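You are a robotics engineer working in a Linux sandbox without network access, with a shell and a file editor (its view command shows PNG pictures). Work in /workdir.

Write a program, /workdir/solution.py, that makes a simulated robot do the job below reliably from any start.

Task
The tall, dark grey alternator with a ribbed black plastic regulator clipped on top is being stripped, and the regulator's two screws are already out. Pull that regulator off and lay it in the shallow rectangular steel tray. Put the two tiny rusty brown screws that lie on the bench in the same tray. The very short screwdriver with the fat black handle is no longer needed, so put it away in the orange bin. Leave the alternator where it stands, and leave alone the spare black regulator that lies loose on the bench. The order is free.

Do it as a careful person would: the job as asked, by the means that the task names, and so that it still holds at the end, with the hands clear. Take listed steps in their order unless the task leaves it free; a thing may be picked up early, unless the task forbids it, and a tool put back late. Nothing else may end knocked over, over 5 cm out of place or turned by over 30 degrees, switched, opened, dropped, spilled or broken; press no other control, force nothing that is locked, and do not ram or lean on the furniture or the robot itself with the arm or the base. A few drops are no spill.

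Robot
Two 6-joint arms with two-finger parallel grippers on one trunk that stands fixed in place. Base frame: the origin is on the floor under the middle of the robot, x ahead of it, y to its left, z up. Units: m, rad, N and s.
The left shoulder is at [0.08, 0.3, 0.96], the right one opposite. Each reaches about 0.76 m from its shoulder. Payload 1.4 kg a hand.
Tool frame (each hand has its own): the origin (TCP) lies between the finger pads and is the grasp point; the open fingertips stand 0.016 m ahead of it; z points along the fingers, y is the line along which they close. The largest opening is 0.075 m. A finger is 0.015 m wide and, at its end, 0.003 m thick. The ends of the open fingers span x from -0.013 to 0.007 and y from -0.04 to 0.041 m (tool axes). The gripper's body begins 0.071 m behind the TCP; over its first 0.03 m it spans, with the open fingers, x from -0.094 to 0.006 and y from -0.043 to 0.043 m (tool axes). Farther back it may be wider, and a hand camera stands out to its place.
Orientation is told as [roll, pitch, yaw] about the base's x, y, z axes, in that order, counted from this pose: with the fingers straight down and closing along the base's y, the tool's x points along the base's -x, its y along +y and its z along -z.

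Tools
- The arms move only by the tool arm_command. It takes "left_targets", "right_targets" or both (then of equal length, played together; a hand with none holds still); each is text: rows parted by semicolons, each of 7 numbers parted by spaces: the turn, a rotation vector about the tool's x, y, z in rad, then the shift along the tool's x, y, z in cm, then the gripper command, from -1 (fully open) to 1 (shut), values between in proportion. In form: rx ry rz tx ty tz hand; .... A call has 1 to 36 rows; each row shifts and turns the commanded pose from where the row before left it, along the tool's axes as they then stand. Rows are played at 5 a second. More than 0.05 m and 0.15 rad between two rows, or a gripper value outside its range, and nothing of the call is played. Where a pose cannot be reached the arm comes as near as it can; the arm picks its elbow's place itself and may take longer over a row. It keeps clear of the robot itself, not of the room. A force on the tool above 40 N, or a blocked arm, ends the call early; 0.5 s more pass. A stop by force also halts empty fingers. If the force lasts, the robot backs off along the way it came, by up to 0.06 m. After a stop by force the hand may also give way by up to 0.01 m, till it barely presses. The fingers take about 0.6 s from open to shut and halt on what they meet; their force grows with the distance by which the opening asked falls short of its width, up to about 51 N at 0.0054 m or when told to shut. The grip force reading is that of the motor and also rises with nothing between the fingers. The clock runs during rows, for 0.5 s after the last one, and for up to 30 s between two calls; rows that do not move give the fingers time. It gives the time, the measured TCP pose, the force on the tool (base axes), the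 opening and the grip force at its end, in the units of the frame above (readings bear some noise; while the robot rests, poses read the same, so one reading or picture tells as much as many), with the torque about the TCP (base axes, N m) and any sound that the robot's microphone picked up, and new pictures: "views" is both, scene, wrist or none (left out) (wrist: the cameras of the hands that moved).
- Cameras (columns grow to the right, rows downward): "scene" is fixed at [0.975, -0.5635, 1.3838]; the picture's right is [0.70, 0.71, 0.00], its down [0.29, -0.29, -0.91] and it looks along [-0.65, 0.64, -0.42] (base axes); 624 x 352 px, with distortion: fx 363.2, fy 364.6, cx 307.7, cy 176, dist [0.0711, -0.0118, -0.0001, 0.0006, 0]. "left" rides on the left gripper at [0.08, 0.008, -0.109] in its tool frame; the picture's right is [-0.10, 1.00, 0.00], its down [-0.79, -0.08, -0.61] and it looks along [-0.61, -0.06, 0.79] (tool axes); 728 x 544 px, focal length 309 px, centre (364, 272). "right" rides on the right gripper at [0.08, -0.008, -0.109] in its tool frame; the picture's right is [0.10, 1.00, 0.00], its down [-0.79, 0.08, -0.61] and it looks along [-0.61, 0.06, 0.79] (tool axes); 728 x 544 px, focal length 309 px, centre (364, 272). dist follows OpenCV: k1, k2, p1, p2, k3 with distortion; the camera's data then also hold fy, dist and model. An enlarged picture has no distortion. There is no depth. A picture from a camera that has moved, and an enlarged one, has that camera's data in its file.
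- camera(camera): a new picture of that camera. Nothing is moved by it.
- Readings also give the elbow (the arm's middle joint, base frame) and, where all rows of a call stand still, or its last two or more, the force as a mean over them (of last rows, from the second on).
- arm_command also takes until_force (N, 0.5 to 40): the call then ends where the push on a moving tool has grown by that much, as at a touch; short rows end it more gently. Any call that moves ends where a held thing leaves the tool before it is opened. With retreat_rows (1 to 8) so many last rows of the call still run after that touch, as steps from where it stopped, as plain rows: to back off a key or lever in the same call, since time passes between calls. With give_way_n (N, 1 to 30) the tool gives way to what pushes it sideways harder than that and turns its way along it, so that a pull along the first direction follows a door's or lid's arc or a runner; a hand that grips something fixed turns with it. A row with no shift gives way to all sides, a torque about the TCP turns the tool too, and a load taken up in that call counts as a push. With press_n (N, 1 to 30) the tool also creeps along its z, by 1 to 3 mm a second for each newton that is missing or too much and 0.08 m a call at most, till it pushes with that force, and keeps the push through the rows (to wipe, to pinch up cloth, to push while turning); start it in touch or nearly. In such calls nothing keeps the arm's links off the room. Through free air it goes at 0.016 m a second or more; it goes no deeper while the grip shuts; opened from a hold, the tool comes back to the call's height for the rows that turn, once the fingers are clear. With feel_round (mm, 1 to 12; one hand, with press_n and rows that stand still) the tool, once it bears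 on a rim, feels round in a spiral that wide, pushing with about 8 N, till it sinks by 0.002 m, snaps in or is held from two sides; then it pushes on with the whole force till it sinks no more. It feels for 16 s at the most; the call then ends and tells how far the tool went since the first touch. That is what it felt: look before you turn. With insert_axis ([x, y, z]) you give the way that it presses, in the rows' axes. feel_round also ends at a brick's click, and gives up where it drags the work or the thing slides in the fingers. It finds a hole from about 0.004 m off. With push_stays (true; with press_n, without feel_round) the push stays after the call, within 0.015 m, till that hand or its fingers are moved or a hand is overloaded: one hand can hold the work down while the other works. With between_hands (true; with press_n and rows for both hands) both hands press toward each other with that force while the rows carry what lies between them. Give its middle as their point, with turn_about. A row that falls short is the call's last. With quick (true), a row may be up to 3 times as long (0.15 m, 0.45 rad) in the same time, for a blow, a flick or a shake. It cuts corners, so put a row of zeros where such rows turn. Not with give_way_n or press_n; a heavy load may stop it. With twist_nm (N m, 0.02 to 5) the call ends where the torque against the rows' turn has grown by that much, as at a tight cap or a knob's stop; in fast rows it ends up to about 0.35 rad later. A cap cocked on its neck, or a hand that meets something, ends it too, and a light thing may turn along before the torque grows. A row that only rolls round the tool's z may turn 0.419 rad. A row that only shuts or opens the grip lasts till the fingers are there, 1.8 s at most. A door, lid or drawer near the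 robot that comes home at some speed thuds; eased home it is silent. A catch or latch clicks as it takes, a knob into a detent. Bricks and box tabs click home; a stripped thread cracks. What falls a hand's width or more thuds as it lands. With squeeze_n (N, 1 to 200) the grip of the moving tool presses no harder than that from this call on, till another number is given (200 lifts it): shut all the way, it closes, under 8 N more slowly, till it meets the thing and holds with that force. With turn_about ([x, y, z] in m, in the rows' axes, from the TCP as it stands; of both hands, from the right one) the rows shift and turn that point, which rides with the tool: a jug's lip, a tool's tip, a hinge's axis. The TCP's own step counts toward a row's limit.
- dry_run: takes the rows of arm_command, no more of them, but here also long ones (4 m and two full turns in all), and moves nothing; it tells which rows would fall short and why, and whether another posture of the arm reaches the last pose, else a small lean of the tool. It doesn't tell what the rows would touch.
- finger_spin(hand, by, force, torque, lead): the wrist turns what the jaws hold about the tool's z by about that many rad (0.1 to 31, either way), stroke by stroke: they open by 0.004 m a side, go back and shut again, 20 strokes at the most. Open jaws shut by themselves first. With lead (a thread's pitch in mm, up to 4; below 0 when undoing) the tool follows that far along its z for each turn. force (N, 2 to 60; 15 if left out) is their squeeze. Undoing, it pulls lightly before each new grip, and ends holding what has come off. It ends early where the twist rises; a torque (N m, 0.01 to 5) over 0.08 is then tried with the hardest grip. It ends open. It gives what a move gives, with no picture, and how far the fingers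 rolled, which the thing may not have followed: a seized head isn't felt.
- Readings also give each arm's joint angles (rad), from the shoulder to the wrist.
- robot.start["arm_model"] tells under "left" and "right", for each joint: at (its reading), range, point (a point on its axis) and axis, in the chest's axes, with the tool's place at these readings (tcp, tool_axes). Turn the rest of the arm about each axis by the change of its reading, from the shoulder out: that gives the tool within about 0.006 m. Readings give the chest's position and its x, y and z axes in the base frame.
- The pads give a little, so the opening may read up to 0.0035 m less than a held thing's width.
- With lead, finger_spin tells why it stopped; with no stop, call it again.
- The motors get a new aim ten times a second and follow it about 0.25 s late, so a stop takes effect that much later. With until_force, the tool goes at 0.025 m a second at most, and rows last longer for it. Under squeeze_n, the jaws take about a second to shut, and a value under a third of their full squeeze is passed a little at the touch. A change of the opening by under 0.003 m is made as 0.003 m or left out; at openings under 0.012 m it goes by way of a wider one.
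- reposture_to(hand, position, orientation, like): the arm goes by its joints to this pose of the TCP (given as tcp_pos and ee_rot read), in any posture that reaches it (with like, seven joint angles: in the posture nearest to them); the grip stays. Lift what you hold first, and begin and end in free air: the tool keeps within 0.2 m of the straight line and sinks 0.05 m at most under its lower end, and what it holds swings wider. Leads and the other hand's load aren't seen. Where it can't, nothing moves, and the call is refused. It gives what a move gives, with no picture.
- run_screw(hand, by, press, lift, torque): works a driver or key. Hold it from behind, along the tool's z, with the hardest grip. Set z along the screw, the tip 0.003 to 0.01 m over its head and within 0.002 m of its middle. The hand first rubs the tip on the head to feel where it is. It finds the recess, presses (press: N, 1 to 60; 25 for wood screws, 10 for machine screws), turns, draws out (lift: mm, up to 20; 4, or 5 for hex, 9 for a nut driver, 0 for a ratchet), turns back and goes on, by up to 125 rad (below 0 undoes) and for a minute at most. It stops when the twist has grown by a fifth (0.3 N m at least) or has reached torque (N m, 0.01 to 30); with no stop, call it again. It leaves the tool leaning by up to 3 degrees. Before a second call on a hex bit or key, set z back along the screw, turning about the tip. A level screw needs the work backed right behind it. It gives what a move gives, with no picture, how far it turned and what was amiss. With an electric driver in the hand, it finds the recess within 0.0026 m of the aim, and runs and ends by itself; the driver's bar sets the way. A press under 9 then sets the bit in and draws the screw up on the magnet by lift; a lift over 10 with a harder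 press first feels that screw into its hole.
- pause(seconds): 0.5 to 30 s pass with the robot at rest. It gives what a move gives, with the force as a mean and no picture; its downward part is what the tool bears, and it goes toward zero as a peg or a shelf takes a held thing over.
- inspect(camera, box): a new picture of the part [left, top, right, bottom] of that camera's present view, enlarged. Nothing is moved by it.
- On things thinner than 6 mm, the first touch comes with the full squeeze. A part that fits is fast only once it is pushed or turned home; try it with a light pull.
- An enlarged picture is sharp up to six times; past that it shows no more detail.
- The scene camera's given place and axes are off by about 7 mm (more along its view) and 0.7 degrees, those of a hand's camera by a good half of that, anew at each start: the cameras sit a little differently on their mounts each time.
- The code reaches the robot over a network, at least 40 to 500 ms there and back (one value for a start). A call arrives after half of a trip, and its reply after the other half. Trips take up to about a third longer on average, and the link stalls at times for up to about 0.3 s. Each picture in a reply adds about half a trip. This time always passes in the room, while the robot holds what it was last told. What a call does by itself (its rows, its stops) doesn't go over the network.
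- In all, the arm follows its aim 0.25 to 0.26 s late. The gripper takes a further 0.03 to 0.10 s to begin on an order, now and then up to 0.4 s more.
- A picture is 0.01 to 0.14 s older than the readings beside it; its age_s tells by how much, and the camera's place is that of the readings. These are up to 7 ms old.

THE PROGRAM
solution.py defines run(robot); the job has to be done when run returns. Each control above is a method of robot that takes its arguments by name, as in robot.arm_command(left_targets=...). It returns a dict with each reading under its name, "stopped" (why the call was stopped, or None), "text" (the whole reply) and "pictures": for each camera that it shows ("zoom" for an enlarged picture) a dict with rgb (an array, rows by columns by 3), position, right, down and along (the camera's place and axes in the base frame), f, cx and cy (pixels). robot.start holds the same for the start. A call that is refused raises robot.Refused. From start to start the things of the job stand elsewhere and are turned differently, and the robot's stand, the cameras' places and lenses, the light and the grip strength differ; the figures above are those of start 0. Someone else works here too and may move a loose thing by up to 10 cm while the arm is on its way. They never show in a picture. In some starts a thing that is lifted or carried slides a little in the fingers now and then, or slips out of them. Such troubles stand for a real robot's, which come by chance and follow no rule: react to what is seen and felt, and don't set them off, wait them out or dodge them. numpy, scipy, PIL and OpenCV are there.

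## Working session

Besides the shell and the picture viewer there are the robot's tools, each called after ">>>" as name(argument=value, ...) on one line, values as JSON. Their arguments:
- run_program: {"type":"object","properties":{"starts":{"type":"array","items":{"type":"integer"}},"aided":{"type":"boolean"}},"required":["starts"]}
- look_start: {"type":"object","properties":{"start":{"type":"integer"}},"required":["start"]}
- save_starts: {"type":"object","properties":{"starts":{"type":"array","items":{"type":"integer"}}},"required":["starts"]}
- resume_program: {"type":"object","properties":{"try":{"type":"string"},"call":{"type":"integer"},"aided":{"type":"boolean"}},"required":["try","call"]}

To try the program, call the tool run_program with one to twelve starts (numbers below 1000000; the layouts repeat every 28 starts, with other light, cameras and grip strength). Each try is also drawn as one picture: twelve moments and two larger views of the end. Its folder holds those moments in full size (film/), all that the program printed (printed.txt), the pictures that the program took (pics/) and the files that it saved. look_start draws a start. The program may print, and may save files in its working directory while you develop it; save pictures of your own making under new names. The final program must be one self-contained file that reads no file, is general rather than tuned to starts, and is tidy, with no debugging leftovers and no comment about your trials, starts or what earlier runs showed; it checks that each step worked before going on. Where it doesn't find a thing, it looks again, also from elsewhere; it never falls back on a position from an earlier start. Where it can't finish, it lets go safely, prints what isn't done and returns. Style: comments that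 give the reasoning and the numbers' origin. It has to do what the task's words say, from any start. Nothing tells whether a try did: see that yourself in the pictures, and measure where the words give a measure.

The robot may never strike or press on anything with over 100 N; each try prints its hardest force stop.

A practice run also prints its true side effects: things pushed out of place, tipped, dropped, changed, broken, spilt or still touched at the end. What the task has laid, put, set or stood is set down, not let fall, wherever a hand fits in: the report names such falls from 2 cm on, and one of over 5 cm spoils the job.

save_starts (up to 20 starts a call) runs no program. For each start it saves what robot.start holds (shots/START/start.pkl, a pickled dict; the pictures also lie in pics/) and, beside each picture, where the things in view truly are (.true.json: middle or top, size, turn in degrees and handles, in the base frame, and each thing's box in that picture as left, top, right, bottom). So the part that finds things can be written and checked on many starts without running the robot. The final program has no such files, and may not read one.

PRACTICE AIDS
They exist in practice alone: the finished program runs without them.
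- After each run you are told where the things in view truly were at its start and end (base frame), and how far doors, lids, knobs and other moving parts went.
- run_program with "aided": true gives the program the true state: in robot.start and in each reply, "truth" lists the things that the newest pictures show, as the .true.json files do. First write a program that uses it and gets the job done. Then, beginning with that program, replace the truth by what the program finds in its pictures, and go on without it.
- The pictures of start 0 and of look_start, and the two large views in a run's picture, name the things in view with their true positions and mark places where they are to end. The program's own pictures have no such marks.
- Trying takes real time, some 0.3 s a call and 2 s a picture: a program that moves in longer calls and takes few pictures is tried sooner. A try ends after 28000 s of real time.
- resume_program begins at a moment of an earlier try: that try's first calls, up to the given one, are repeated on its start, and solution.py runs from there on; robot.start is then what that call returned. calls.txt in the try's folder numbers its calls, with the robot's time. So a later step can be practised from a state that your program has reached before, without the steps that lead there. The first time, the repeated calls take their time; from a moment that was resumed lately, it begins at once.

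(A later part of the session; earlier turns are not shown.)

```bash
cd /workdir; cat > tab.py <<'E'
import json,pickle,sys,glob
for s in range(40):
    T={}
    for c in ('scene','left','right'):
        for t in json.load(open(f'shots/{s}/pics/000_{c}.true.json'))['things']:
            T.setdefault(t['name'],[])
            tt={k:v for k,v in t.items() if k!='box'}
            if tt not in T[t['name']]: T[t['name']].append(tt)
    st=pickle.load(open(f'shots/{s}/start.pkl','rb'))
    print('==',s,'scene',st['pictures']['scene']['position'],st['pictures']['scene']['rgb'].shape,round(st['pictures']['scene']['f']),'L',st['left_tcp_pos'],'R',st['right_tcp_pos'],'chest',st['chest position'], st['pictures']['left']['f'], st['pictures']['left']['rgb'].shape)
    for n in T:
        if n in('worn regulator','regulator screw','stubby screwdriver','orange parts bin','steel parts tray') or 'spare' in n or 'alter' in n:
            for t in T[n]:
                if 'centre' in t: print('   ',n,t['centre'],t.get('size'),t.get('yaw'),t.get('tilt'),t.get('foot_top_z'))
    print('    others',[n for n in T if n not in('worn regulator','regulator screw','stubby screwdriver','orange parts bin','steel parts tray')])
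E
python3 tab.py | head -230
```

```text
== 0 scene [ 0.975  -0.5635  1.3838] (352, 624, 3) 363 L [0.3933, 0.2993, 0.8911] R [0.3071, -0.3008, 0.8848] chest [0.0, 0.0002, 0.9599] 309.4 (544, 728, 3)
    worn regulator [0.548, 0.036, 1.022] [0.061, 0.087, 0.028] -78.0 0 [1.008, 1.036]
    steel parts tray [0.56, -0.125, 0.891] [0.15, 0.1, 0.022] 0.0 0 [0.88, 0.902]
    regulator screw [0.463, -0.066, 0.886] [0.01, 0.01, 0.012] -129.0 0 [0.88, 0.892]
    regulator screw [0.452, -0.028, 0.886] [0.01, 0.01, 0.012] 103.0 0 [0.88, 0.892]
    stubby screwdriver [0.595, 0.237, 0.896] [0.027, 0.033, 0.09] -90.0 89 [0.879, 0.914]
    orange parts bin [0.54, -0.25, 0.915] [0.17, 0.1, 0.07] 0.0 0 [0.88, 0.95]
    others ['red test lead', 'red tool tin', 'cross bit', 'red test probe', 'black test lead', 'multimeter dial', 'digital multimeter', 'red tin lid', 'black test probe']
== 1 scene [ 0.8031 -0.7234  1.2859] (352, 624, 3) 376 L [0.397, 0.2988, 0.886] R [0.3059, -0.3024, 0.8843] chest [0.0001, -0.0001, 0.96] 309.4 (544, 728, 3)
    worn regulator [0.548, 0.036, 1.022] [0.061, 0.087, 0.028] -78.0 0 [1.008, 1.036]
    steel parts tray [0.56, -0.125, 0.891] [0.15, 0.1, 0.022] 0.0 0 [0.88, 0.902]
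    regulator screw [0.454, -0.074, 0.886] [0.01, 0.01, 0.012] -30.0 0 [0.88, 0.892]
    stubby screwdriver [0.595, 0.237, 0.896] [0.027, 0.033, 0.09] -90.0 89 [0.879, 0.914]
    orange parts bin [0.54, -0.25, 0.915] [0.17, 0.1, 0.07] 0.0 0 [0.88, 0.95]
    spare regulator [0.637, 0.166, 0.894] [0.061, 0.087, 0.028] -138.0 0 [0.88, 0.908]
    others ['red test lead', 'red tool tin', 'black test lead', 'red test probe', 'multimeter dial', 'digital multimeter', 'red tin lid', 'black test probe', 'cross-peen hammer', 'spare regulator', 'short brown hose']
== 2 scene [ 0.869  -0.6328  1.339 ] (352, 624, 3) 365 L [0.3088, 0.3009, 0.8848] R [0.3061, -0.3016, 0.8845] chest [0.0, 0.0, 0.96] 309.4 (544, 728, 3)
    worn regulator [0.498, 0.036, 1.022] [0.061, 0.087, 0.028] -78.0 0 [1.008, 1.036]
    steel parts tray [0.51, -0.125, 0.891] [0.15, 0.1, 0.022] 0.0 0 [0.88, 0.902]
    regulator screw [0.42, -0.05, 0.886] [0.01, 0.01, 0.012] -90.0 0 [0.88, 0.892]
    stubby screwdriver [0.545, 0.237, 0.896] [0.027, 0.033, 0.09] -90.0 89 [0.879, 0.914]
    orange parts bin [0.49, -0.25, 0.915] [0.17, 0.1, 0.07] 0.0 0 [0.88, 0.95]
    others ['red test lead', 'black test lead', 'red tool tin', 'red test probe', 'cross bit', 'cross-peen hammer', 'multimeter dial', 'red tin lid', 'digital multimeter', 'black test probe']
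== 3 scene [ 1.0318 -0.5356  1.4349] (352, 624, 3) 382 L [0.3973, 0.3024, 0.8869] R [0.3976, -0.3009, 0.8851] chest [-0.0, -0.0, 0.96] 309.4 (544, 728, 3)
    worn regulator [0.598, 0.086, 1.022] [0.061, 0.087, 0.028] -78.0 0 [1.008, 1.036]
    steel parts tray [0.61, -0.075, 0.891] [0.15, 0.1, 0.022] 0.0 0 [0.88, 0.902]
    stubby screwdriver [0.645, 0.287, 0.896] [0.027, 0.033, 0.09] -90.0 89 [0.879, 0.914]
    orange parts bin [0.59, -0.2, 0.915] [0.17, 0.1, 0.07] 0.0 0 [0.88, 0.95]
    spare regulator [0.687, 0.216, 0.894] [0.061, 0.087, 0.028] -138.0 0 [0.88, 0.908]
    others ['red test lead', 'black test lead', 'red test probe', 'cross-peen hammer', 'red tool tin', 'black test probe', 'cross bit', 'multimeter dial', 'digital multimeter', 'red tin lid', 'spare regulator']
== 4 scene [ 0.7705 -0.7426  1.3496] (352, 624, 3) 362 L [0.3059, 0.3024, 0.885] R [0.3068, -0.3002, 0.8846] chest [-0.0001, -0.0001, 0.9599] 309.4 (544, 728, 3)
    worn regulator [0.498, -0.014, 1.022] [0.061, 0.087, 0.028] -78.0 0 [1.008, 1.036]
    regulator screw [0.403, -0.118, 0.886] [0.01, 0.01, 0.012] -170.0 0 [0.88, 0.892]
    steel parts tray [0.51, -0.175, 0.891] [0.15, 0.1, 0.022] 0.0 0 [0.88, 0.902]
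    stubby screwdriver [0.545, 0.187, 0.896] [0.027, 0.033, 0.09] -90.0 89 [0.879, 0.914]
    orange parts bin [0.49, -0.3, 0.915] [0.17, 0.1, 0.07] 0.0 0 [0.88, 0.95]
    others ['red tool tin', 'red test lead', 'red tin lid', 'black test lead', 'red test probe', 'cross-peen hammer', 'multimeter dial', 'digital multimeter', 'small bench drawer', 'black test probe', 'short brown hose']
== 5 scene [ 0.8679 -0.6775  1.3279] (352, 624, 3) 368 L [0.3936, 0.3028, 0.89] R [0.307, -0.3021, 0.8845] chest [-0.0002, 0.0, 0.9599] 309.4 (544, 728, 3)
    worn regulator [0.548, 0.036, 1.022] [0.061, 0.087, 0.028] -78.0 0 [1.008, 1.036]
    steel parts tray [0.56, -0.125, 0.891] [0.15, 0.1, 0.022] 0.0 0 [0.88, 0.902]
    regulator screw [0.457, -0.072, 0.886] [0.01, 0.01, 0.012] 109.0 0 [0.88, 0.892]
    regulator screw [0.466, -0.154, 0.886] [0.01, 0.01, 0.012] 127.0 0 [0.88, 0.892]
    stubby screwdriver [0.595, 0.237, 0.896] [0.027, 0.033, 0.09] -90.0 89 [0.879, 0.914]
    orange parts bin [0.54, -0.25, 0.915] [0.17, 0.1, 0.07] 0.0 0 [0.88, 0.95]
    others ['red test lead', 'red tool tin', 'black test lead', 'red test probe', 'multimeter dial', 'digital multimeter', 'red tin lid', 'black test probe', 'cross-peen hammer']
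== 6 scene [ 0.8085 -0.7384  1.3072] (352, 624, 3) 372 L [0.3974, 0.3029, 0.8861] R [0.3975, -0.3002, 0.8854] chest [0.0001, 0.0, 0.96] 309.4 (544, 728, 3)
    worn regulator [0.598, 0.036, 1.022] [0.061, 0.087, 0.028] -78.0 0 [1.008, 1.036]
    steel parts tray [0.61, -0.125, 0.891] [0.15, 0.1, 0.022] 0.0 0 [0.88, 0.902]
    regulator screw [0.506, -0.082, 0.886] [0.01, 0.01, 0.012] -106.0 0 [0.88, 0.892]
    regulator screw [0.513, -0.113, 0.886] [0.01, 0.01, 0.012] -113.0 0 [0.88, 0.892]
    stubby screwdriver [0.645, 0.237, 0.896] [0.027, 0.033, 0.09] -90.0 89 [0.879, 0.914]
    orange parts bin [0.59, -0.25, 0.915] [0.17, 0.1, 0.07] 0.0 0 [0.88, 0.95]
    others ['red test lead', 'black test lead', 'red tool tin', 'red test probe', 'cross-peen hammer', 'red tin lid', 'multimeter dial', 'digital multimeter', 'black test probe']
== 7 scene [ 0.8565 -0.6682  1.4449] (352, 624, 3) 379 L [0.3974, 0.2987, 0.8853] R [0.3992, -0.3004, 0.8845] chest [-0.0, 0.0002, 0.96] 309.4 (544, 728, 3)
    worn regulator [0.598, 0.086, 1.022] [0.061, 0.087, 0.028] -78.0 0 [1.008, 1.036]
    steel parts tray [0.61, -0.075, 0.891] [0.15, 0.1, 0.022] 0.0 0 [0.88, 0.902]
    regulator screw [0.502, -0.087, 0.886] [0.01, 0.01, 0.012] 152.0 0 [0.88, 0.892]
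    regulator screw [0.502, -0.119, 0.886] [0.01, 0.01, 0.012] -132.0 0 [0.88, 0.892]
    stubby screwdriver [0.645, 0.287, 0.896] [0.027, 0.033, 0.09] -90.0 89 [0.879, 0.914]
    orange parts bin [0.59, -0.2, 0.915] [0.17, 0.1, 0.07] 0.0 0 [0.88, 0.95]
    others ['red test lead', 'black test lead', 'cross-peen hammer', 'cross bit', 'black test probe', 'red tool tin', 'flat bit', 'multimeter dial']
== 8 scene [ 0.9628 -0.5996  1.3442] (352, 624, 3) 369 L [0.3986, 0.3007, 0.8859] R [0.3062, -0.3004, 0.8844] chest [-0.0001, -0.0, 0.96] 309.4 (544, 728, 3)
    worn regulator [0.548, 0.036, 1.022] [0.061, 0.087, 0.028] -78.0 0 [1.008, 1.036]
    steel parts tray [0.56, -0.125, 0.891] [0.15, 0.1, 0.022] 0.0 0 [0.88, 0.902]
    regulator screw [0.47, -0.05, 0.886] [0.01, 0.01, 0.012] -90.0 0 [0.88, 0.892]
    stubby screwdriver [0.595, 0.237, 0.896] [0.027, 0.033, 0.09] -90.0 89 [0.879, 0.914]
    orange parts bin [0.54, -0.25, 0.915] [0.17, 0.1, 0.07] 0.0 0 [0.88, 0.95]
    others ['red test lead', 'red tool tin', 'cross bit', 'black test lead', 'red test probe', 'multimeter dial', 'digital multimeter', 'red tin lid', 'black test probe', 'cross-peen hammer']
== 9 scene [ 0.805  -0.6501  1.4068] (352, 624, 3) 356 L [0.307, 0.3019, 0.8852] R [0.3061, -0.3004, 0.8843] chest [-0.0, 0.0, 0.96] 309.4 (544, 728, 3)
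    worn regulator [0.498, 0.036, 1.022] [0.061, 0.087, 0.028] -78.0 0 [1.008, 1.036]
    steel parts tray [0.51, -0.125, 0.891] [0.15, 0.1, 0.022] 0.0 0 [0.88, 0.902]
    stubby screwdriver [0.545, 0.237, 0.896] [0.027, 0.033, 0.09] -90.0 89 [0.879, 0.914]
    orange parts bin [0.49, -0.25, 0.915] [0.17, 0.1, 0.07] 0.0 0 [0.88, 0.95]
    others ['red test lead', 'black test lead', 'red tool tin', 'red test probe', 'cross bit', 'cross-peen hammer', 'multimeter dial', 'red tin lid', 'digital multimeter', 'black test probe', 'small bench drawer']
== 10 scene [ 0.7593 -1.0382  1.5392] (352, 624, 3) 463 L [0.3021, 0.2978, 0.888] R [0.307, -0.2985, 0.8846] chest [0.0002, -0.0001, 0.96] 309.4 (544, 728, 3)
    worn regulator [0.498, 0.086, 1.022] [0.061, 0.087, 0.028] -78.0 0 [1.008, 1.036]
    steel parts tray [0.51, -0.075, 0.891] [0.15, 0.1, 0.022] 0.0 0 [0.88, 0.902]
    regulator screw [0.415, -0.067, 0.886] [0.01, 0.01, 0.012] 19.0 0 [0.88, 0.892]
    regulator screw [0.401, 0.037, 0.886] [0.01, 0.01, 0.012] -20.0 0 [0.88, 0.892]
    stubby screwdriver [0.545, 0.287, 0.896] [0.027, 0.033, 0.09] -90.0 89 [0.879, 0.914]
    orange parts bin [0.49, -0.2, 0.915] [0.17, 0.1, 0.07] 0.0 0 [0.88, 0.95]
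    others ['red test lead', 'black test lead', 'red test probe', 'cross-peen hammer', 'black test probe', 'red tool tin', 'cross bit', 'flat bit', 'multimeter dial']
== 11 scene [ 1.0018 -0.5409  1.387 ] (352, 624, 3) 368 L [0.3988, 0.2997, 0.8859] R [0.3062, -0.2998, 0.8846] chest [-0.0001, -0.0001, 0.96] 309.4 (544, 728, 3)
    worn regulator [0.548, 0.036, 1.022] [0.061, 0.087, 0.028] -78.0 0 [1.008, 1.036]
    steel parts tray [0.56, -0.125, 0.891] [0.15, 0.1, 0.022] 0.0 0 [0.88, 0.902]
    regulator screw [0.454, -0.138, 0.886] [0.01, 0.01, 0.012] -144.0 0 [0.88, 0.892]
    regulator screw [0.47, -0.05, 0.886] [0.01, 0.01, 0.012] -90.0 0 [0.88, 0.892]
    stubby screwdriver [0.595, 0.237, 0.896] [0.027, 0.033, 0.09] -90.0 89 [0.879, 0.914]
    orange parts bin [0.54, -0.25, 0.915] [0.17, 0.1, 0.07] 0.0 0 [0.88, 0.95]
    spare regulator [0.637, 0.166, 0.894] [0.061, 0.087, 0.028] -138.0 0 [0.88, 0.908]
    others ['red test lead', 'red tool tin', 'black test lead', 'red test probe', 'digital multimeter', 'red tin lid', 'black test probe', 'cross-peen hammer', 'spare regulator']
== 12 scene [ 0.9129 -0.5571  1.4194] (352, 624, 3) 360 L [0.3056, 0.3001, 0.885] R [0.3063, -0.3012, 0.8845] chest [-0.0, 0.0, 0.96] 309.4 (544, 728, 3)
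    worn regulator [0.498, 0.036, 1.022] [0.061, 0.087, 0.028] -78.0 0 [1.008, 1.036]
    steel parts tray [0.51, -0.125, 0.891] [0.15, 0.1, 0.022] 0.0 0 [0.88, 0.902]
    regulator screw [0.41, -0.162, 0.886] [0.01, 0.01, 0.012] 36.0 0 [0.88, 0.892]
    regulator screw [0.406, -0.077, 0.886] [0.01, 0.01, 0.012] 140.0 0 [0.88, 0.892]
    stubby screwdriver [0.545, 0.237, 0.896] [0.027, 0.033, 0.09] -90.0 89 [0.879, 0.914]
    orange parts bin [0.49, -0.25, 0.915] [0.17, 0.1, 0.07] 0.0 0 [0.88, 0.95]
    others ['red test lead', 'black test lead', 'red test probe', 'red tool tin', 'cross bit', 'cross-peen hammer', 'multimeter dial', 'red tin lid', 'digital multimeter']
== 13 scene [ 0.771  -0.7229  1.3589] (352, 624, 3) 393 L [0.3983, 0.2994, 0.8849] R [0.3072, -0.3002, 0.883] chest [0.0001, -0.0, 0.96] 309.4 (544, 728, 3)
    worn regulator [0.548, 0.086, 1.022] [0.061, 0.087, 0.028] -78.0 0 [1.008, 1.036]
    regulator screw [0.451, -0.008, 0.886] [0.01, 0.01, 0.012] -179.0 0 [0.88, 0.892]
    regulator screw [0.457, -0.11, 0.886] [0.01, 0.01, 0.012] 160.0 0 [0.88, 0.892]
    steel parts tray [0.56, -0.075, 0.891] [0.15, 0.1, 0.022] 0.0 0 [0.88, 0.902]
    stubby screwdriver [0.595, 0.287, 0.896] [0.027, 0.033, 0.09] -90.0 89 [0.879, 0.914]
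    orange parts bin [0.54, -0.2, 0.915] [0.17, 0.1, 0.07] 0.0 0 [0.88, 0.95]
    others ['red test lead', 'red test probe', 'black test lead', 'cross bit', 'black test probe', 'red tool tin', 'multimeter dial', 'flat bit', 'digital multimeter']
== 14 scene [ 0.857  -0.6973  1.2909] (352, 624, 3) 377 L [0.3989, 0.2994, 0.8841] R [0.3027, -0.3014, 0.8844] chest [0.0, 0.0, 0.96] 309.4 (544, 728, 3)
    worn regulator [0.548, 0.036, 1.022] [0.061, 0.087, 0.028] -78.0 0 [1.008, 1.036]
    regulator screw [0.461, -0.113, 0.886] [0.01, 0.01, 0.012] -18.0 0 [0.88, 0.892]
    steel parts tray [0.56, -0.125, 0.891] [0.15, 0.1, 0.022] 0.0 0 [0.88, 0.902]
    stubby screwdriver [0.595, 0.237, 0.896] [0.027, 0.033, 0.09] -90.0 89 [0.879, 0.914]
    orange parts bin [0.54, -0.25, 0.915] [0.17, 0.1, 0.07] 0.0 0 [0.88, 0.95]
    spare regulator [0.637, 0.166, 0.894] [0.061, 0.087, 0.028] -138.0 0 [0.88, 0.908]
    others ['red test lead', 'red tool tin', 'black test lead', 'red test probe', 'multimeter dial', 'digital multimeter', 'red tin lid', 'black test probe', 'cross-peen hammer', 'spare regulator', 'short brown hose']
== 15 scene [ 0.8961 -0.6943  1.3029] (352, 624, 3) 371 L [0.3967, 0.2978, 0.8851] R [0.3966, -0.3027, 0.8842] chest [-0.0002, -0.0, 0.9602] 309.4 (544, 728, 3)
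    worn regulator [0.598, 0.036, 1.022] [0.061, 0.087, 0.028] -78.0 0 [1.008, 1.036]
    steel parts tray [0.61, -0.125, 0.891] [0.15, 0.1, 0.022] 0.0 0 [0.88, 0.902]
    regulator screw [0.509, -0.112, 0.886] [0.01, 0.01, 0.012] -130.0 0 [0.88, 0.892]
    regulator screw [0.515, -0.077, 0.886] [0.01, 0.01, 0.012] -129.0 0 [0.88, 0.892]
    stubby screwdriver [0.645, 0.237, 0.896] [0.027, 0.033, 0.09] -90.0 89 [0.879, 0.914]
    orange parts bin [0.59, -0.25, 0.915] [0.17, 0.1, 0.07] 0.0 0 [0.88, 0.95]
    others ['red test lead', 'black test lead', 'red test probe', 'red tool tin', 'cross-peen hammer', 'multimeter dial', 'red tin lid', 'digital multimeter', 'black test probe']
== 16 scene [ 0.8794 -0.6683  1.3168] (352, 624, 3) 368 L [0.3974, 0.3002, 0.8859] R [0.308, -0.3015, 0.8849] chest [-0.0001, -0.0001, 0.9599] 309.4 (544, 728, 3)
    worn regulator [0.548, 0.036, 1.022] [0.061, 0.087, 0.028] -78.0 0 [1.008, 1.036]
    steel parts tray [0.56, -0.125, 0.891] [0.15, 0.1, 0.022] 0.0 0 [0.88, 0.902]
    regulator screw [0.452, -0.145, 0.886] [0.01, 0.01, 0.012] -19.0 0 [0.88, 0.892]
    regulator screw [0.452, 0.003, 0.886] [0.01, 0.01, 0.012] 4.0 0 [0.88, 0.892]
    stubby screwdriver [0.595, 0.237, 0.896] [0.027, 0.033, 0.09] -90.0 89 [0.879, 0.914]
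    orange parts bin [0.54, -0.25, 0.915] [0.17, 0.1, 0.07] 0.0 0 [0.88, 0.95]
    others ['red test lead', 'red tool tin', 'black test lead', 'red test probe', 'multimeter dial', 'digital multimeter', 'red tin lid', 'black test probe', 'cross-peen hammer']
== 17 scene [ 0.8909 -0.6623  1.4043] (352, 624, 3) 355 L [0.3973, 0.3027, 0.885] R [0.3981, -0.303, 0.8834] chest [-0.0001, -0.0001, 0.9601] 309.4 (544, 728, 3)
    worn regulator [0.598, 0.036, 1.022] [0.061, 0.087, 0.028] -78.0 0 [1.008, 1.036]
    steel parts tray [0.61, -0.125, 0.891] [0.15, 0.1, 0.022] 0.0 0 [0.88, 0.902]
    regulator screw [0.503, -0.087, 0.886] [0.01, 0.01, 0.012] -69.0 0 [0.88, 0.892]
    regulator screw [0.52, -0.05, 0.886] [0.01, 0.01, 0.012] -90.0 0 [0.88, 0.892]
    stubby screwdriver [0.645, 0.237, 0.896] [0.027, 0.033, 0.09] -90.0 89 [0.879, 0.914]
    orange parts bin [0.592, -0.25, 0.915] [0.17, 0.1, 0.07] 0.0 0 [0.88, 0.95]
    others ['red test lead', 'black test lead', 'red tool tin', 'cross bit', 'red test probe', 'cross-peen hammer', 'red tin lid', 'multimeter dial', 'digital multimeter']
== 18 scene [ 0.9594 -0.5731  1.404 ] (352, 624, 3) 383 L [0.3979, 0.2995, 0.8849] R [0.307, -0.2984, 0.8844] chest [-0.0, -0.0001, 0.96] 309.4 (544, 728, 3)
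    worn regulator [0.548, 0.086, 1.022] [0.061, 0.087, 0.028] -78.0 0 [1.008, 1.036]
    steel parts tray [0.56, -0.075, 0.891] [0.15, 0.1, 0.022] 0.0 0 [0.88, 0.902]
    regulator screw [0.456, -0.099, 0.886] [0.01, 0.01, 0.012] -111.0 0 [0.88, 0.892]
    regulator screw [0.456, -0.067, 0.886] [0.01, 0.01, 0.012] 163.0 0 [0.88, 0.892]
    stubby screwdriver [0.595, 0.287, 0.896] [0.027, 0.033, 0.09] -90.0 89 [0.879, 0.914]
    orange parts bin [0.54, -0.2, 0.915] [0.17, 0.1, 0.07] 0.0 0 [0.88, 0.95]
    others ['red test lead', 'red test probe', 'black test lead', 'cross bit', 'black test probe', 'red tool tin', 'multimeter dial', 'flat bit']
== 19 scene [ 0.7819 -0.733   1.308 ] (352, 624, 3) 404 L [0.3976, 0.2976, 0.8832] R [0.306, -0.3, 0.884] chest [-0.0, -0.0, 0.9601] 309.4 (544, 728, 3)
    worn regulator [0.548, 0.086, 1.022] [0.061, 0.087, 0.028] -78.0 0 [1.008, 1.036]
    steel parts tray [0.56, -0.075, 0.891] [0.15, 0.1, 0.022] 0.0 0 [0.88, 0.902]
    regulator screw [0.452, -0.024, 0.886] [0.01, 0.01, 0.012] 14.0 0 [0.88, 0.892]
    stubby screwdriver [0.595, 0.287, 0.896] [0.027, 0.033, 0.09] -90.0 89 [0.879, 0.914]
    orange parts bin [0.54, -0.2, 0.915] [0.17, 0.1, 0.07] 0.0 0 [0.88, 0.95]
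    others ['red test lead', 'red test probe', 'black test lead', 'cross bit', 'black test probe', 'red tool tin', 'flat bit', 'multimeter dial']
== 20 scene [ 0.9541 -0.5661  1.419 ] (352, 624, 3) 360 L [0.3982, 0.3009, 0.8847] R [0.3044, -0.3003, 0.8845] chest [-0.0001, -0.0001, 0.96] 309.4 (544, 728, 3)
    worn regulator [0.548, 0.036, 1.022] [0.061, 0.087, 0.028] -78.0 0 [1.008, 1.036]
    steel parts tray [0.56, -0.125, 0.891] [0.15, 0.1, 0.022] 0.0 0 [0.88, 0.902]
    regulator screw [0.457, -0.084, 0.886] [0.01, 0.01, 0.012] 92.0 0 [0.88, 0.892]
    regulator screw [0.459, -0.119, 0.886] [0.01, 0.01, 0.012] -88.0 0 [0.88, 0.892]
    stubby screwdriver [0.595, 0.237, 0.896] [0.027, 0.033, 0.09] -90.0 89 [0.879, 0.914]
    orange parts bin [0.54, -0.25, 0.915] [0.17, 0.1, 0.07] 0.0 0 [0.88, 0.95]
    others ['red test lead', 'red tool tin', 'cross bit', 'black test lead', 'red test probe', 'multimeter dial', 'digital multimeter', 'red tin lid', 'black test probe']
== 21 scene [ 0.8785 -0.5802  1.4353] (352, 624, 3) 358 L [0.3058, 0.3001, 0.8857] R [0.3068, -0.3034, 0.8848] chest [-0.0, -0.0, 0.96] 309.4 (544, 728, 3)
    worn regulator [0.498, 0.036, 1.022] [0.061, 0.087, 0.028] -78.0 0 [1.008, 1.036]
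    steel parts tray [0.51, -0.125, 0.891] [0.15, 0.1, 0.022] 0.0 0 [0.88, 0.902]
    regulator screw [0.404, -0.078, 0.886] [0.01, 0.01, 0.012] -27.0 0 [0.88, 0.892]
    regulator screw [0.416, -0.13, 0.886] [0.01, 0.01, 0.012] 169.0 0 [0.88, 0.892]
    stubby screwdriver [0.545, 0.237, 0.896] [0.027, 0.033, 0.09] -90.0 89 [0.879, 0.914]
    orange parts bin [0.49, -0.25, 0.915] [0.17, 0.1, 0.07] 0.0 0 [0.88, 0.95]
    others ['red test lead', 'black test lead', 'red test probe', 'red tool tin', 'cross bit', 'cross-peen hammer', 'multimeter dial', 'red tin lid', 'digital multimeter']
== 22 scene [ 0.9704 -0.5702  1.3893] (352, 624, 3) 385 L [0.3968, 0.2997, 0.8843] R [0.3062, -0.2986, 0.8842] chest [-0.0001, -0.0001, 0.9599] 309.4 (544, 728, 3)
    worn regulator [0.548, 0.086, 1.022] [0.061, 0.087, 0.028] -78.0 0 [1.008, 1.036]
    steel parts tray [0.56, -0.075, 0.891] [0.15, 0.1, 0.022] 0.0 0 [0.88, 0.902]
    regulator screw [0.456, -0.116, 0.886] [0.01, 0.01, 0.012] 86.0 0 [0.88, 0.892]
    regulator screw [0.457, -0.071, 0.886] [0.01, 0.01, 0.012] 11.0 0 [0.88, 0.892]
    stubby screwdriver [0.595, 0.287, 0.896] [0.027, 0.033, 0.09] -90.0 89 [0.879, 0.914]
    orange parts bin [0.54, -0.2, 0.915] [0.17, 0.1, 0.07] 0.0 0 [0.88, 0.95]
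    others ['red test lead', 'red test probe', 'black test lead', 'cross bit', 'black test probe', 'red tool tin', 'flat bit', 'multimeter dial']
== 23 scene [ 1.0191 -0.6217  1.228 ] (352, 624, 3) 384 L [0.3944, 0.2976, 0.8903] R [0.3969, -0.3033, 0.8844] chest [0.0, -0.0001, 0.9599] 309.4 (544, 728, 3)
    worn regulator [0.598, 0.036, 1.022] [0.061, 0.087, 0.028] -78.0 0 [1.008, 1.036]
    steel parts tray [0.61, -0.125, 0.891] [0.15, 0.1, 0.022] 0.0 0 [0.88, 0.902]
    regulator screw [0.506, -0.095, 0.886] [0.01, 0.01, 0.012] 151.0 0 [0.88, 0.892]
    stubby screwdriver [0.645, 0.237, 0.896] [0.027, 0.033, 0.09] -90.0 89 [0.879, 0.914]
    orange parts bin [0.59, -0.25, 0.915] [0.17, 0.1, 0.07] 0.0 0 [0.88, 0.95]
    others ['red test lead', 'black test lead', 'red test probe', 'red tool tin', 'cross-peen hammer', 'multimeter dial', 'red tin lid', 'digital multimeter', 'black test probe', 'small bench drawer']
== 24 scene [ 0.8007 -0.7144  1.3386] (352, 624, 3) 368 L [0.398, 0.2976, 0.8855] R [0.307, -0.3025, 0.8844] chest [-0.0001, 0.0001, 0.9599] 309.4 (544, 728, 3)
    worn regulator [0.548, 0.036, 1.022] [0.061, 0.087, 0.028] -78.0 0 [1.008, 1.036]
    regulator screw [0.46, -0.118, 0.886] [0.01, 0.01, 0.012] -35.0 0 [0.88, 0.892]
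    regulator screw [0.467, -0.07, 0.886] [0.01, 0.01, 0.012] -102.0 0 [0.88, 0.892]
    steel parts tray [0.56, -0.125, 0.891] [0.15, 0.1, 0.022] 0.0 0 [0.88, 0.902]
    stubby screwdriver [0.595, 0.237, 0.896] [0.027, 0.033, 0.09] -90.0 89 [0.879, 0.914]
    orange parts bin [0.54, -0.25, 0.915] [0.17, 0.1, 0.07] 0.0 0 [0.88, 0.95]
    others ['red test lead', 'red tool tin', 'cross bit', 'black test lead', 'red test probe', 'multimeter dial', 'digital multimeter', 'red tin lid', 'black test probe', 'cross-peen hammer']
== 25 scene [ 0.9704 -0.6426  1.3039] (352, 624, 3) 371 L [0.3983, 0.2973, 0.8898] R [0.3992, -0.2999, 0.8854] chest [-0.0001, 0.0, 0.9601] 309.4 (544, 728, 3)
    worn regulator [0.598, 0.036, 1.022] [0.061, 0.087, 0.028] -78.0 0 [1.008, 1.036]
    steel parts tray [0.61, -0.125, 0.891] [0.15, 0.1, 0.022] 0.0 0 [0.88, 0.902]
    regulator screw [0.511, -0.079, 0.886] [0.01, 0.01, 0.012] 75.0 0 [0.88, 0.892]
    regulator screw [0.503, -0.047, 0.886] [0.01, 0.01, 0.012] -170.0 0 [0.88, 0.892]
    stubby screwdriver [0.645, 0.237, 0.896] [0.027, 0.033, 0.09] -90.0 89 [0.879, 0.914]
    orange parts bin [0.59, -0.25, 0.915] [0.17, 0.1, 0.07] 0.0 0 [0.88, 0.95]
    others ['red test lead', 'black test lead', 'red test probe', 'red tool tin', 'cross-peen hammer', 'multimeter dial', 'red tin lid', 'digital multimeter', 'black test probe']
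== 26 scene [ 0.9789 -0.5894  1.4243] (352, 624, 3) 380 L [0.3973, 0.302, 0.8863] R [0.3983, -0.299, 0.8853] chest [-0.0, 0.0001, 0.9601] 309.4 (544, 728, 3)
    worn regulator [0.598, 0.086, 1.022] [0.061, 0.087, 0.028] -78.0 0 [1.008, 1.036]
    steel parts tray [0.61, -0.075, 0.891] [0.15, 0.1, 0.022] 0.0 0 [0.88, 0.902]
    regulator screw [0.51, -0.027, 0.886] [0.01, 0.01, 0.012] -143.0 0 [0.88, 0.892]
    stubby screwdriver [0.645, 0.287, 0.896] [0.027, 0.033, 0.09] -90.0 89 [0.879, 0.914]
    orange parts bin [0.59, -0.2, 0.915] [0.17, 0.1, 0.07] 0.0 0 [0.88, 0.95]
    others ['red test lead', 'black test lead', 'red test probe', 'cross-peen hammer', 'red tool tin', 'black test probe', 'cross bit', 'multimeter dial', 'digital multimeter', 'red tin lid']
== 27 scene [ 0.868  -0.7056  1.263 ] (352, 624, 3) 384 L [0.3082, 0.2987, 0.8849] R [0.3066, -0.2983, 0.8848] chest [0.0001, -0.0001, 0.9601] 309.4 (544, 728, 3)
    worn regulator [0.498, -0.014, 1.022] [0.061, 0.087, 0.028] -78.0 0 [1.008, 1.036]
    regulator screw [0.402, -0.073, 0.886] [0.01, 0.01, 0.012] 105.0 0 [0.88, 0.892]
    regulator screw [0.402, -0.123, 0.886] [0.01, 0.01, 0.012] -46.0 0 [0.88, 0.892]
    steel parts tray [0.51, -0.175, 0.891] [0.15, 0.1, 0.022] 0.0 0 [0.88, 0.902]
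    stubby screwdriver [0.545, 0.187, 0.896] [0.027, 0.033, 0.09] -90.0 89 [0.879, 0.914]
    orange parts bin [0.491, -0.3, 0.915] [0.17, 0.1, 0.07] 0.0 0 [0.88, 0.95]
    others ['red tool tin', 'red test lead', 'red tin lid', 'black test lead', 'red test probe', 'cross-peen hammer', 'multimeter dial', 'digital multimeter', 'small bench drawer', 'black test probe']
== 28 scene [ 0.7296 -0.7407  1.3457] (352, 624, 3) 366 L [0.3933, 0.2994, 0.8913] R [0.3071, -0.3006, 0.8849] chest [0.0001, 0.0001, 0.96] 309.4 (544, 728, 3)
    worn regulator [0.548, 0.036, 1.022] [0.061, 0.087, 0.028] -78.0 0 [1.008, 1.036]
    regulator screw [0.463, -0.066, 0.886] [0.01, 0.01, 0.012] -129.0 0 [0.88, 0.892]
    regulator screw [0.452, -0.028, 0.886] [0.01, 0.01, 0.012] 103.0 0 [0.88, 0.892]
    steel parts tray [0.56, -0.125, 0.891] [0.15, 0.1, 0.022] 0.0 0 [0.88, 0.902]
    stubby screwdriver [0.595, 0.237, 0.896] [0.027, 0.033, 0.09] -90.0 89 [0.879, 0.914]
    orange parts bin [0.54, -0.25, 0.915] [0.17, 0.1, 0.07] 0.0 0 [0.88, 0.95]
    spare regulator [0.637, 0.166, 0.894] [0.061, 0.087, 0.028] -138.0 0 [0.88, 0.908]
    others ['red test lead', 'red tool tin', 'red test probe', 'black test lead', 'multimeter dial', 'digital multimeter', 'red tin lid', 'black test probe', 'cross-peen hammer', 'spare regulator']
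== 29 scene [ 0.956  -0.9452  1.5861] (352, 624, 3) 463 L [0.3967, 0.2994, 0.8862] R [0.3061, -0.3001, 0.8845] chest [0.0, -0.0, 0.96] 309.4 (544, 728, 3)
    worn regulator [0.548, 0.036, 1.022] [0.061, 0.087, 0.028] -78.0 0 [1.008, 1.036]
    steel parts tray [0.56, -0.125, 0.891] [0.15, 0.1, 0.022] 0.0 0 [0.88, 0.902]
    regulator screw [0.454, -0.074, 0.886] [0.01, 0.01, 0.012] -30.0 0 [0.88, 0.892]
    stubby screwdriver [0.595, 0.237, 0.896] [0.027, 0.033, 0.09] -90.0 89 [0.879, 0.914]Traceback (most recent call last):
  File "/workdir/tab.py", line 15, in <module>
    print('    others',[n for n in T if n not in('worn regulator','regulator screw','stubby screwdriver','orange parts bin','steel parts tray')])
    ~~~~~^^^^^^^^^^^^^^^^^^^^^^^^^^^^^^^^^^^^^^^^^^^^^^^^^^^^^^^^^^^^^^^^^^^^^^^^^^^^^^^^^^^^^^^^^^^^^^^^^^^^^^^^^^^^^^^^^^^^^^^^^^^^^^^^^^^^^^^^
BrokenPipeError: [Errno 32] Broken pipe
```

```bash
cd /workdir; mkdir -p v; cat > mont.py <<'E'
import pickle,cv2,numpy as np
for k in range(0,28,6):
    ims=[]
    for s in range(k,k+6):
        st=pickle.load(open(f'shots/{s}/start.pkl','rb'))
        im=st['pictures']['scene']['rgb'][:,:,::-1].copy()
        im=cv2.resize(im,(800,452),interpolation=cv2.INTER_CUBIC)
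        cv2.putText(im,str(s),(5,25),0,0.8,(0,255,255),2)
        ims.append(im)
    cv2.imwrite(f'v/m{k}.png',np.vstack([np.hstack(ims[i:i+2]) for i in (0,2,4)]))
E
python3 mont.py
```

```text
(no output)
```

View /workdir/v/m0.png

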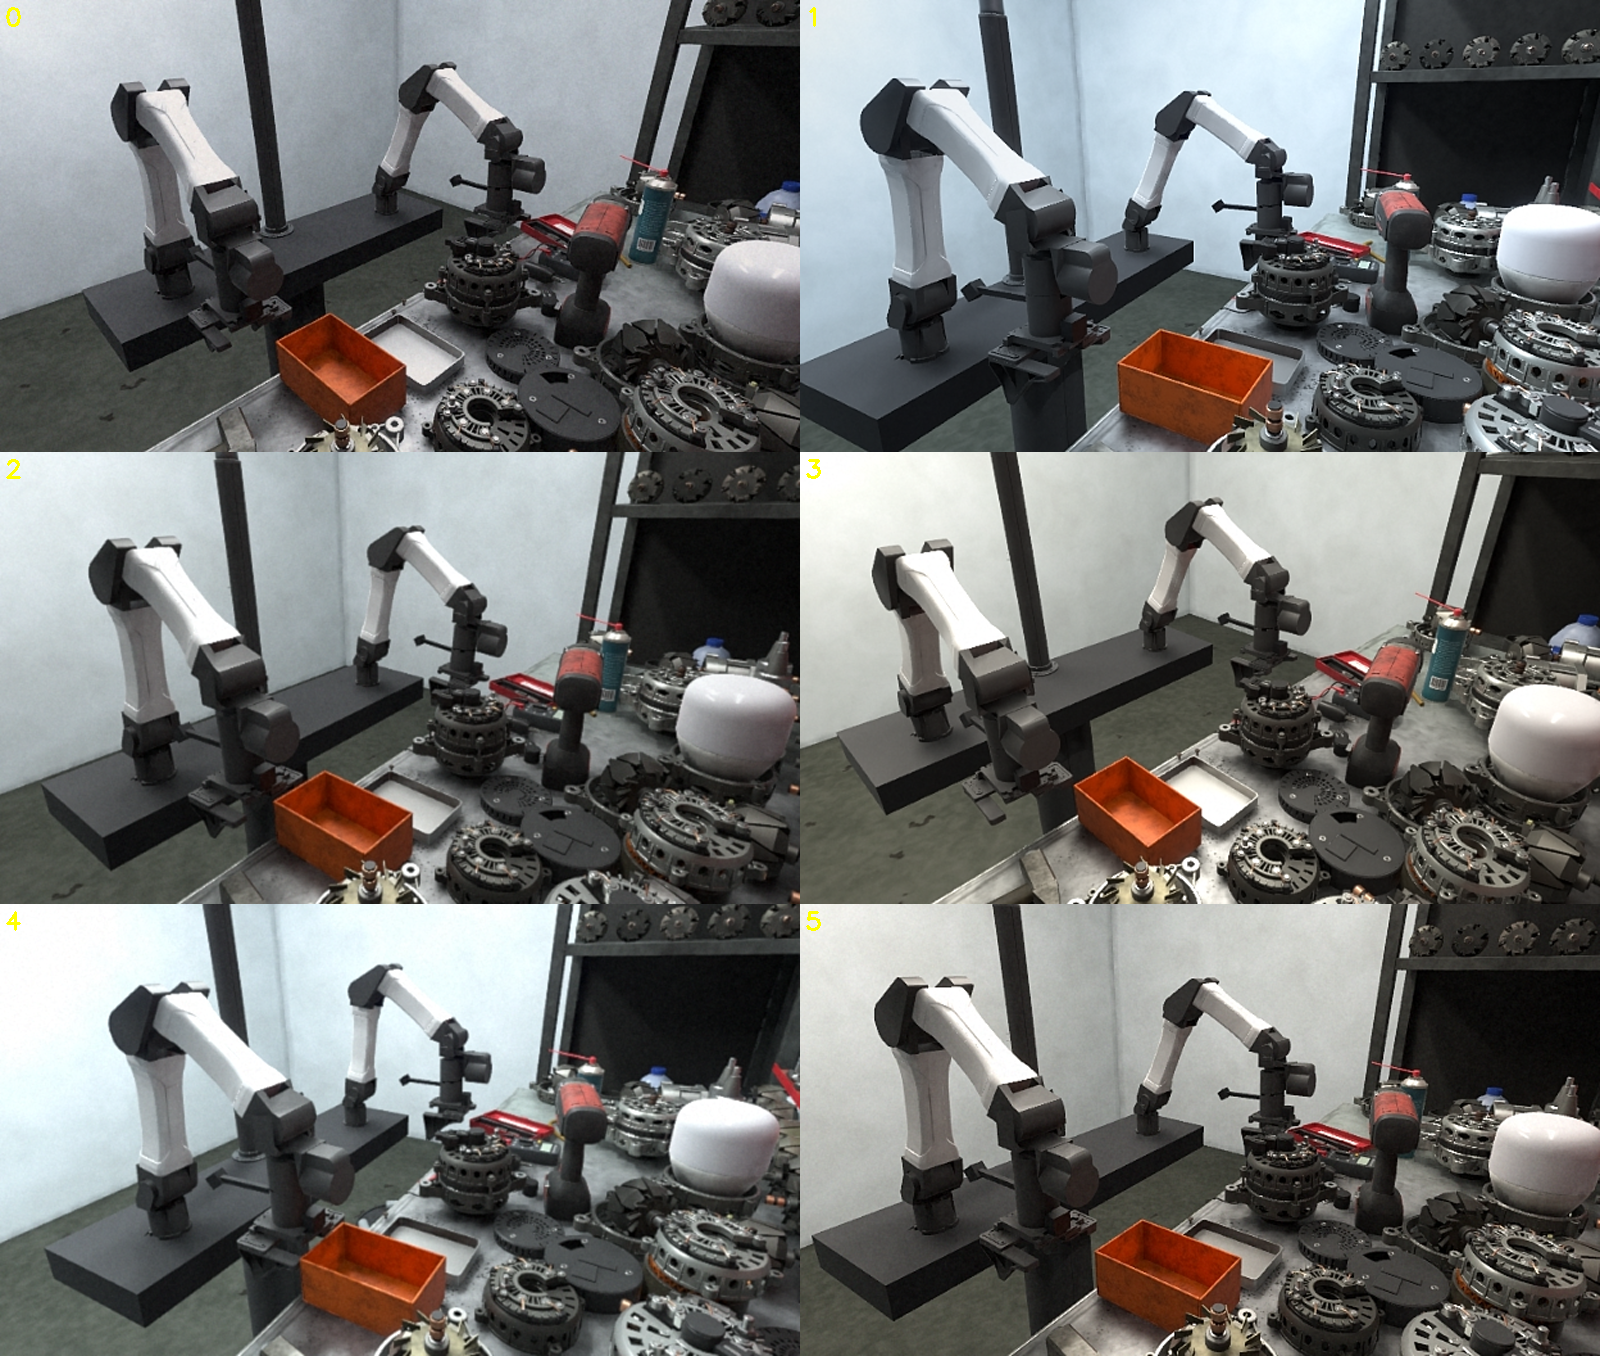

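```bash
cd /workdir; cat > kin.py <<'E'
import numpy as np
from scipy.spatial.transform import Rotation as Rot
DOWN=np.diag([-1.,1.,-1.])
def rv(v): return Rot.from_rotvec(v).as_matrix()
def rot_of(rpy): return Rot.from_euler('xyz',rpy).as_matrix()@DOWN
def rpy_of(R): return Rot.from_matrix(R@DOWN).as_euler('xyz')
def tool_rot(head,tilt,roll=0.):
    # fingers lean by tilt toward heading, then roll about the fingers
    return rv([0,0,head])@rv([0,-tilt,0])@DOWN@rv([0,0,roll])
class Kin:
    def __init__(s,m,chest):
        s.at=np.array(m['at']);s.rng=np.array(m['range']);s.pt=np.array(m['point'])+chest;s.ax=np.array(m['axis'])
        s.tcp=np.array(m['tcp'])+chest;s.R0=Rot.from_matrix(np.array(m['tool_axes']).T).as_matrix()
        s.act=[i for i in range(7) if s.rng[i,1]>s.rng[i,0]]
    def fk(s,q,jac=False):
        R=np.eye(3);t=np.zeros(3);A=[];P=[]
        for i in s.act:
            a=s.ax[i]/np.linalg.norm(s.ax[i])
            A.append(R@a);P.append(R@s.pt[i]+t)
            r=rv(a*(q[i]-s.at[i]))
            t=t+R@(s.pt[i]-r@s.pt[i]);R=R@r
        p=R@s.tcp+t
        if jac:
            A=np.array(A);P=np.array(P)
            return p,R@s.R0,np.vstack([np.cross(A,p-P).T,A.T]),P
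        return p,R@s.R0
    def ik(s,p,R,q=None):
        q=np.array(s.at if q is None else q,float)
        for it in range(60):
            p1,R1,J,_=s.fk(q,True)
            e=np.r_[p-p1,0.2*Rot.from_matrix(R@R1.T).as_rotvec()];J[3:]*=0.2
            if np.linalg.norm(e)<2e-4: return q,True
            d=J.T@np.linalg.solve(J@J.T+1e-4*np.eye(6),e)
            d*=min(1,0.4/np.abs(d).max())
            q[s.act]+=d;q=np.clip(q,s.rng[:,0],s.rng[:,1])
        return q,False
E
cat > reach.py <<'E'
import pickle,numpy as np
from kin import *
st=pickle.load(open('shots/0/start.pkl','rb'))
K={h:Kin(st['arm_model'][h],np.array(st['chest position'])) for h in('left','right')}
k=K['right']
print(k.fk(np.array(st['right_joint angles']))[0],st['right_tcp_pos'],rpy_of(k.fk(np.array(st['right_joint angles']))[1]),st['right_ee_rot'])
for z in(0.89,0.95,1.025,1.07,1.15,1.25):
  for roll in (0,1.0,1.57):
    out=[]
    for tilt in(-30,-15,0,15,30,45,60,75):
        best=None;q=None;lo=None
        for r in np.arange(0.15,0.8,0.01):
            qq,ok=k.ik(np.array([0.08+r,-0.3,z]),tool_rot(0,np.radians(tilt),roll),q)
            if ok: q=qq;best=r;lo=lo or r
            elif best: break
        out.append('%d:%s'%(tilt,'%.2f-%.2f'%(lo,best) if best else '-'))
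    print(z,roll,' '.join(out))
E
python3 reach.py
```

```text
[ 0.30696857 -0.30051034  0.88446247] [0.3071, -0.3008, 0.8848] [-0.00724118 -0.00649436  0.00797716] [-0.007, -0.009, 0.009]
0.89 0 -30:0.15-0.25 -15:0.15-0.35 0:0.15-0.43 15:0.15-0.50 30:0.15-0.57 45:0.15-0.63 60:0.17-0.69 75:0.30-0.73
0.89 1.0 -30:0.15-0.26 -15:0.15-0.36 0:0.15-0.45 15:0.15-0.52 30:0.15-0.59 45:0.15-0.65 60:0.24-0.70 75:0.31-0.74
0.89 1.57 -30:0.15-0.26 -15:0.15-0.38 0:0.15-0.48 15:0.15-0.55 30:0.15-0.61 45:0.15-0.67 60:0.27-0.72 75:0.33-0.74
0.95 0 -30:- -15:0.15-0.28 0:0.15-0.39 15:0.15-0.48 30:0.15-0.54 45:0.15-0.61 60:0.15-0.68 75:0.20-0.72
0.95 1.0 -30:- -15:0.15-0.29 0:0.15-0.41 15:0.15-0.50 30:0.15-0.56 45:0.15-0.63 60:0.15-0.69 75:0.26-0.73
0.95 1.57 -30:- -15:0.15-0.30 0:0.15-0.43 15:0.15-0.52 30:0.15-0.59 45:0.15-0.65 60:0.15-0.71 75:0.15-0.15
1.025 0 -30:- -15:- 0:0.15-0.27 15:0.15-0.42 30:0.15-0.50 45:0.15-0.58 60:0.15-0.65 75:0.16-0.70
1.025 1.0 -30:- -15:- 0:0.15-0.29 15:0.15-0.44 30:0.15-0.52 45:0.15-0.60 60:0.15-0.66 75:0.15-0.71
1.025 1.57 -30:- -15:- 0:0.17-0.31 15:0.15-0.47 30:0.15-0.55 45:0.15-0.62 60:0.15-0.68 75:0.15-0.73
1.07 0 -30:- -15:- 0:- 15:0.15-0.35 30:0.15-0.47 45:0.15-0.55 60:0.15-0.62 75:0.15-0.69
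1.07 1.0 -30:- -15:- 0:- 15:0.15-0.38 30:0.15-0.49 45:0.15-0.57 60:0.15-0.64 75:0.15-0.70
1.07 1.57 -30:- -15:- 0:- 15:0.16-0.41 30:0.15-0.52 45:0.15-0.60 60:0.15-0.66 75:0.15-0.71
1.15 0 -30:- -15:- 0:- 15:- 30:0.20-0.34 45:0.15-0.47 60:0.15-0.56 75:0.15-0.64
1.15 1.0 -30:- -15:- 0:- 15:- 30:0.19-0.39 45:0.15-0.50 60:0.15-0.59 75:0.15-0.66
1.15 1.57 -30:- -15:- 0:- 15:- 30:0.19-0.43 45:0.15-0.53 60:0.15-0.61 75:0.15-0.68
1.25 0 -30:- -15:- 0:- 15:- 30:- 45:- 60:0.15-0.44 75:0.15-0.55
1.25 1.0 -30:- -15:- 0:- 15:- 30:- 45:- 60:0.15-0.47 75:0.15-0.57
1.25 1.57 -30:- -15:- 0:- 15:- 30:- 45:0.24-0.39 60:0.16-0.51 75:0.16-0.60
```

```bash
cd /workdir; cat > explore_lib.py <<'E'
import pickle,time
class Arm:
    def __init__(s,robot,h):
        s.r=robot;s.h=h;s.st=robot.start
        s.cp=np.array(s.st[h+'_tcp_pos']);s.cR=rot_of(s.st[h+'_ee_rot']);s.g=-1.;s.last=s.st
    @property
    def p(s): return np.array(s.last[s.h+'_tcp_pos'])
    @property
    def R(s): return rot_of(s.last[s.h+'_ee_rot'])
    def go(s,p,R=None,g=None,step=0.03,views='none',hold=0,**kw):
        R=s.cR if R is None else R;p=np.array(p,float)
        if g is not None:s.g=g
        w=Rot.from_matrix(s.cR.T@R).as_rotvec()
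        n=max(1,int(np.ceil(max(np.linalg.norm(p-s.cp)/step,np.linalg.norm(w)/0.12))))
        rows=[];Rk=s.cR
        for i in range(n):
            d=Rk.T@(p-s.cp)/n
            rows.append(' '.join('%.5f'%v for v in(*(w/n),*(d*100),s.g)));Rk=Rk@rv(w/n)
        rows+=['0 0 0 0 0 0 %.3f'%s.g]*hold
        s.last=s.r.arm_command(**{s.h+'_targets':';'.join(rows)},views=views,**kw)
        s.cp=p;s.cR=R
        print(s.h,'t',s.last['clock'],'cmd',p.round(3),'err mm',((s.p-p)*1000).round(1),'rot err deg',np.degrees(Rot.from_matrix(s.R@R.T).as_rotvec()).round(1),'F',s.last[s.h+'_ft_force'],'open',s.last[s.h+'_opening'],s.last['stopped'])
        return s.last
E
cat > e1.py <<'E'
def run(robot):
    L=Arm(robot,'left');Rr=Arm(robot,'right');D=np.radians
    log=[]
    for a,sg in((L,1),(Rr,-1)):
        a.go(a.cp);a.go(a.cp)
        a.go([0.33,0.3*sg,1.0],tool_rot(0,D(10)))
        a.go([0.36,0.3*sg,1.12],tool_rot(0,D(25)))
    print(Rr.last['text'])
    log.append(Rr.go([0.40,-0.15,1.12],tool_rot(D(25),D(25)),views='wrist'))
    log.append(Rr.go([0.42,-0.1,1.0],tool_rot(D(25),D(15)),views='wrist'))
    log.append(Rr.go([0.42,-0.1,1.12],tool_rot(D(35),D(30))))
    log.append(Rr.go([0.49,-0.02,1.10],tool_rot(D(35),D(45)),views='wrist'))
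    log.append(Rr.go([0.36,-0.3,1.12],tool_rot(0,D(25)),views='wrist'))
    log.append(L.go([0.42,0.2,1.12],tool_rot(D(-15),D(25)),views='wrist'))
    log.append(L.go([0.50,0.08,1.10],tool_rot(D(-28),D(40)),views='wrist'))
    log.append(robot.inspect(camera='left',box=[240,160,490,350]))
    log.append(L.go([0.45,0.22,1.10],tool_rot(D(-15),D(30))))
    log.append(L.go([0.54,0.25,1.0],tool_rot(D(-8),D(25)),views='both'))
    print(log[-3]['text']); print(log[-3].keys(), log[-3]['pictures']['zoom'].keys())
    print(log[-1].get('truth'))
    log.append(robot.inspect(camera='scene',box=[310,160,470,260]))
    print(robot.dry_run(left_targets='0 0 0 0 0 30 0'))
E
cat kin.py explore_lib.py e1.py > solution.py
```

```text
(no output)
```

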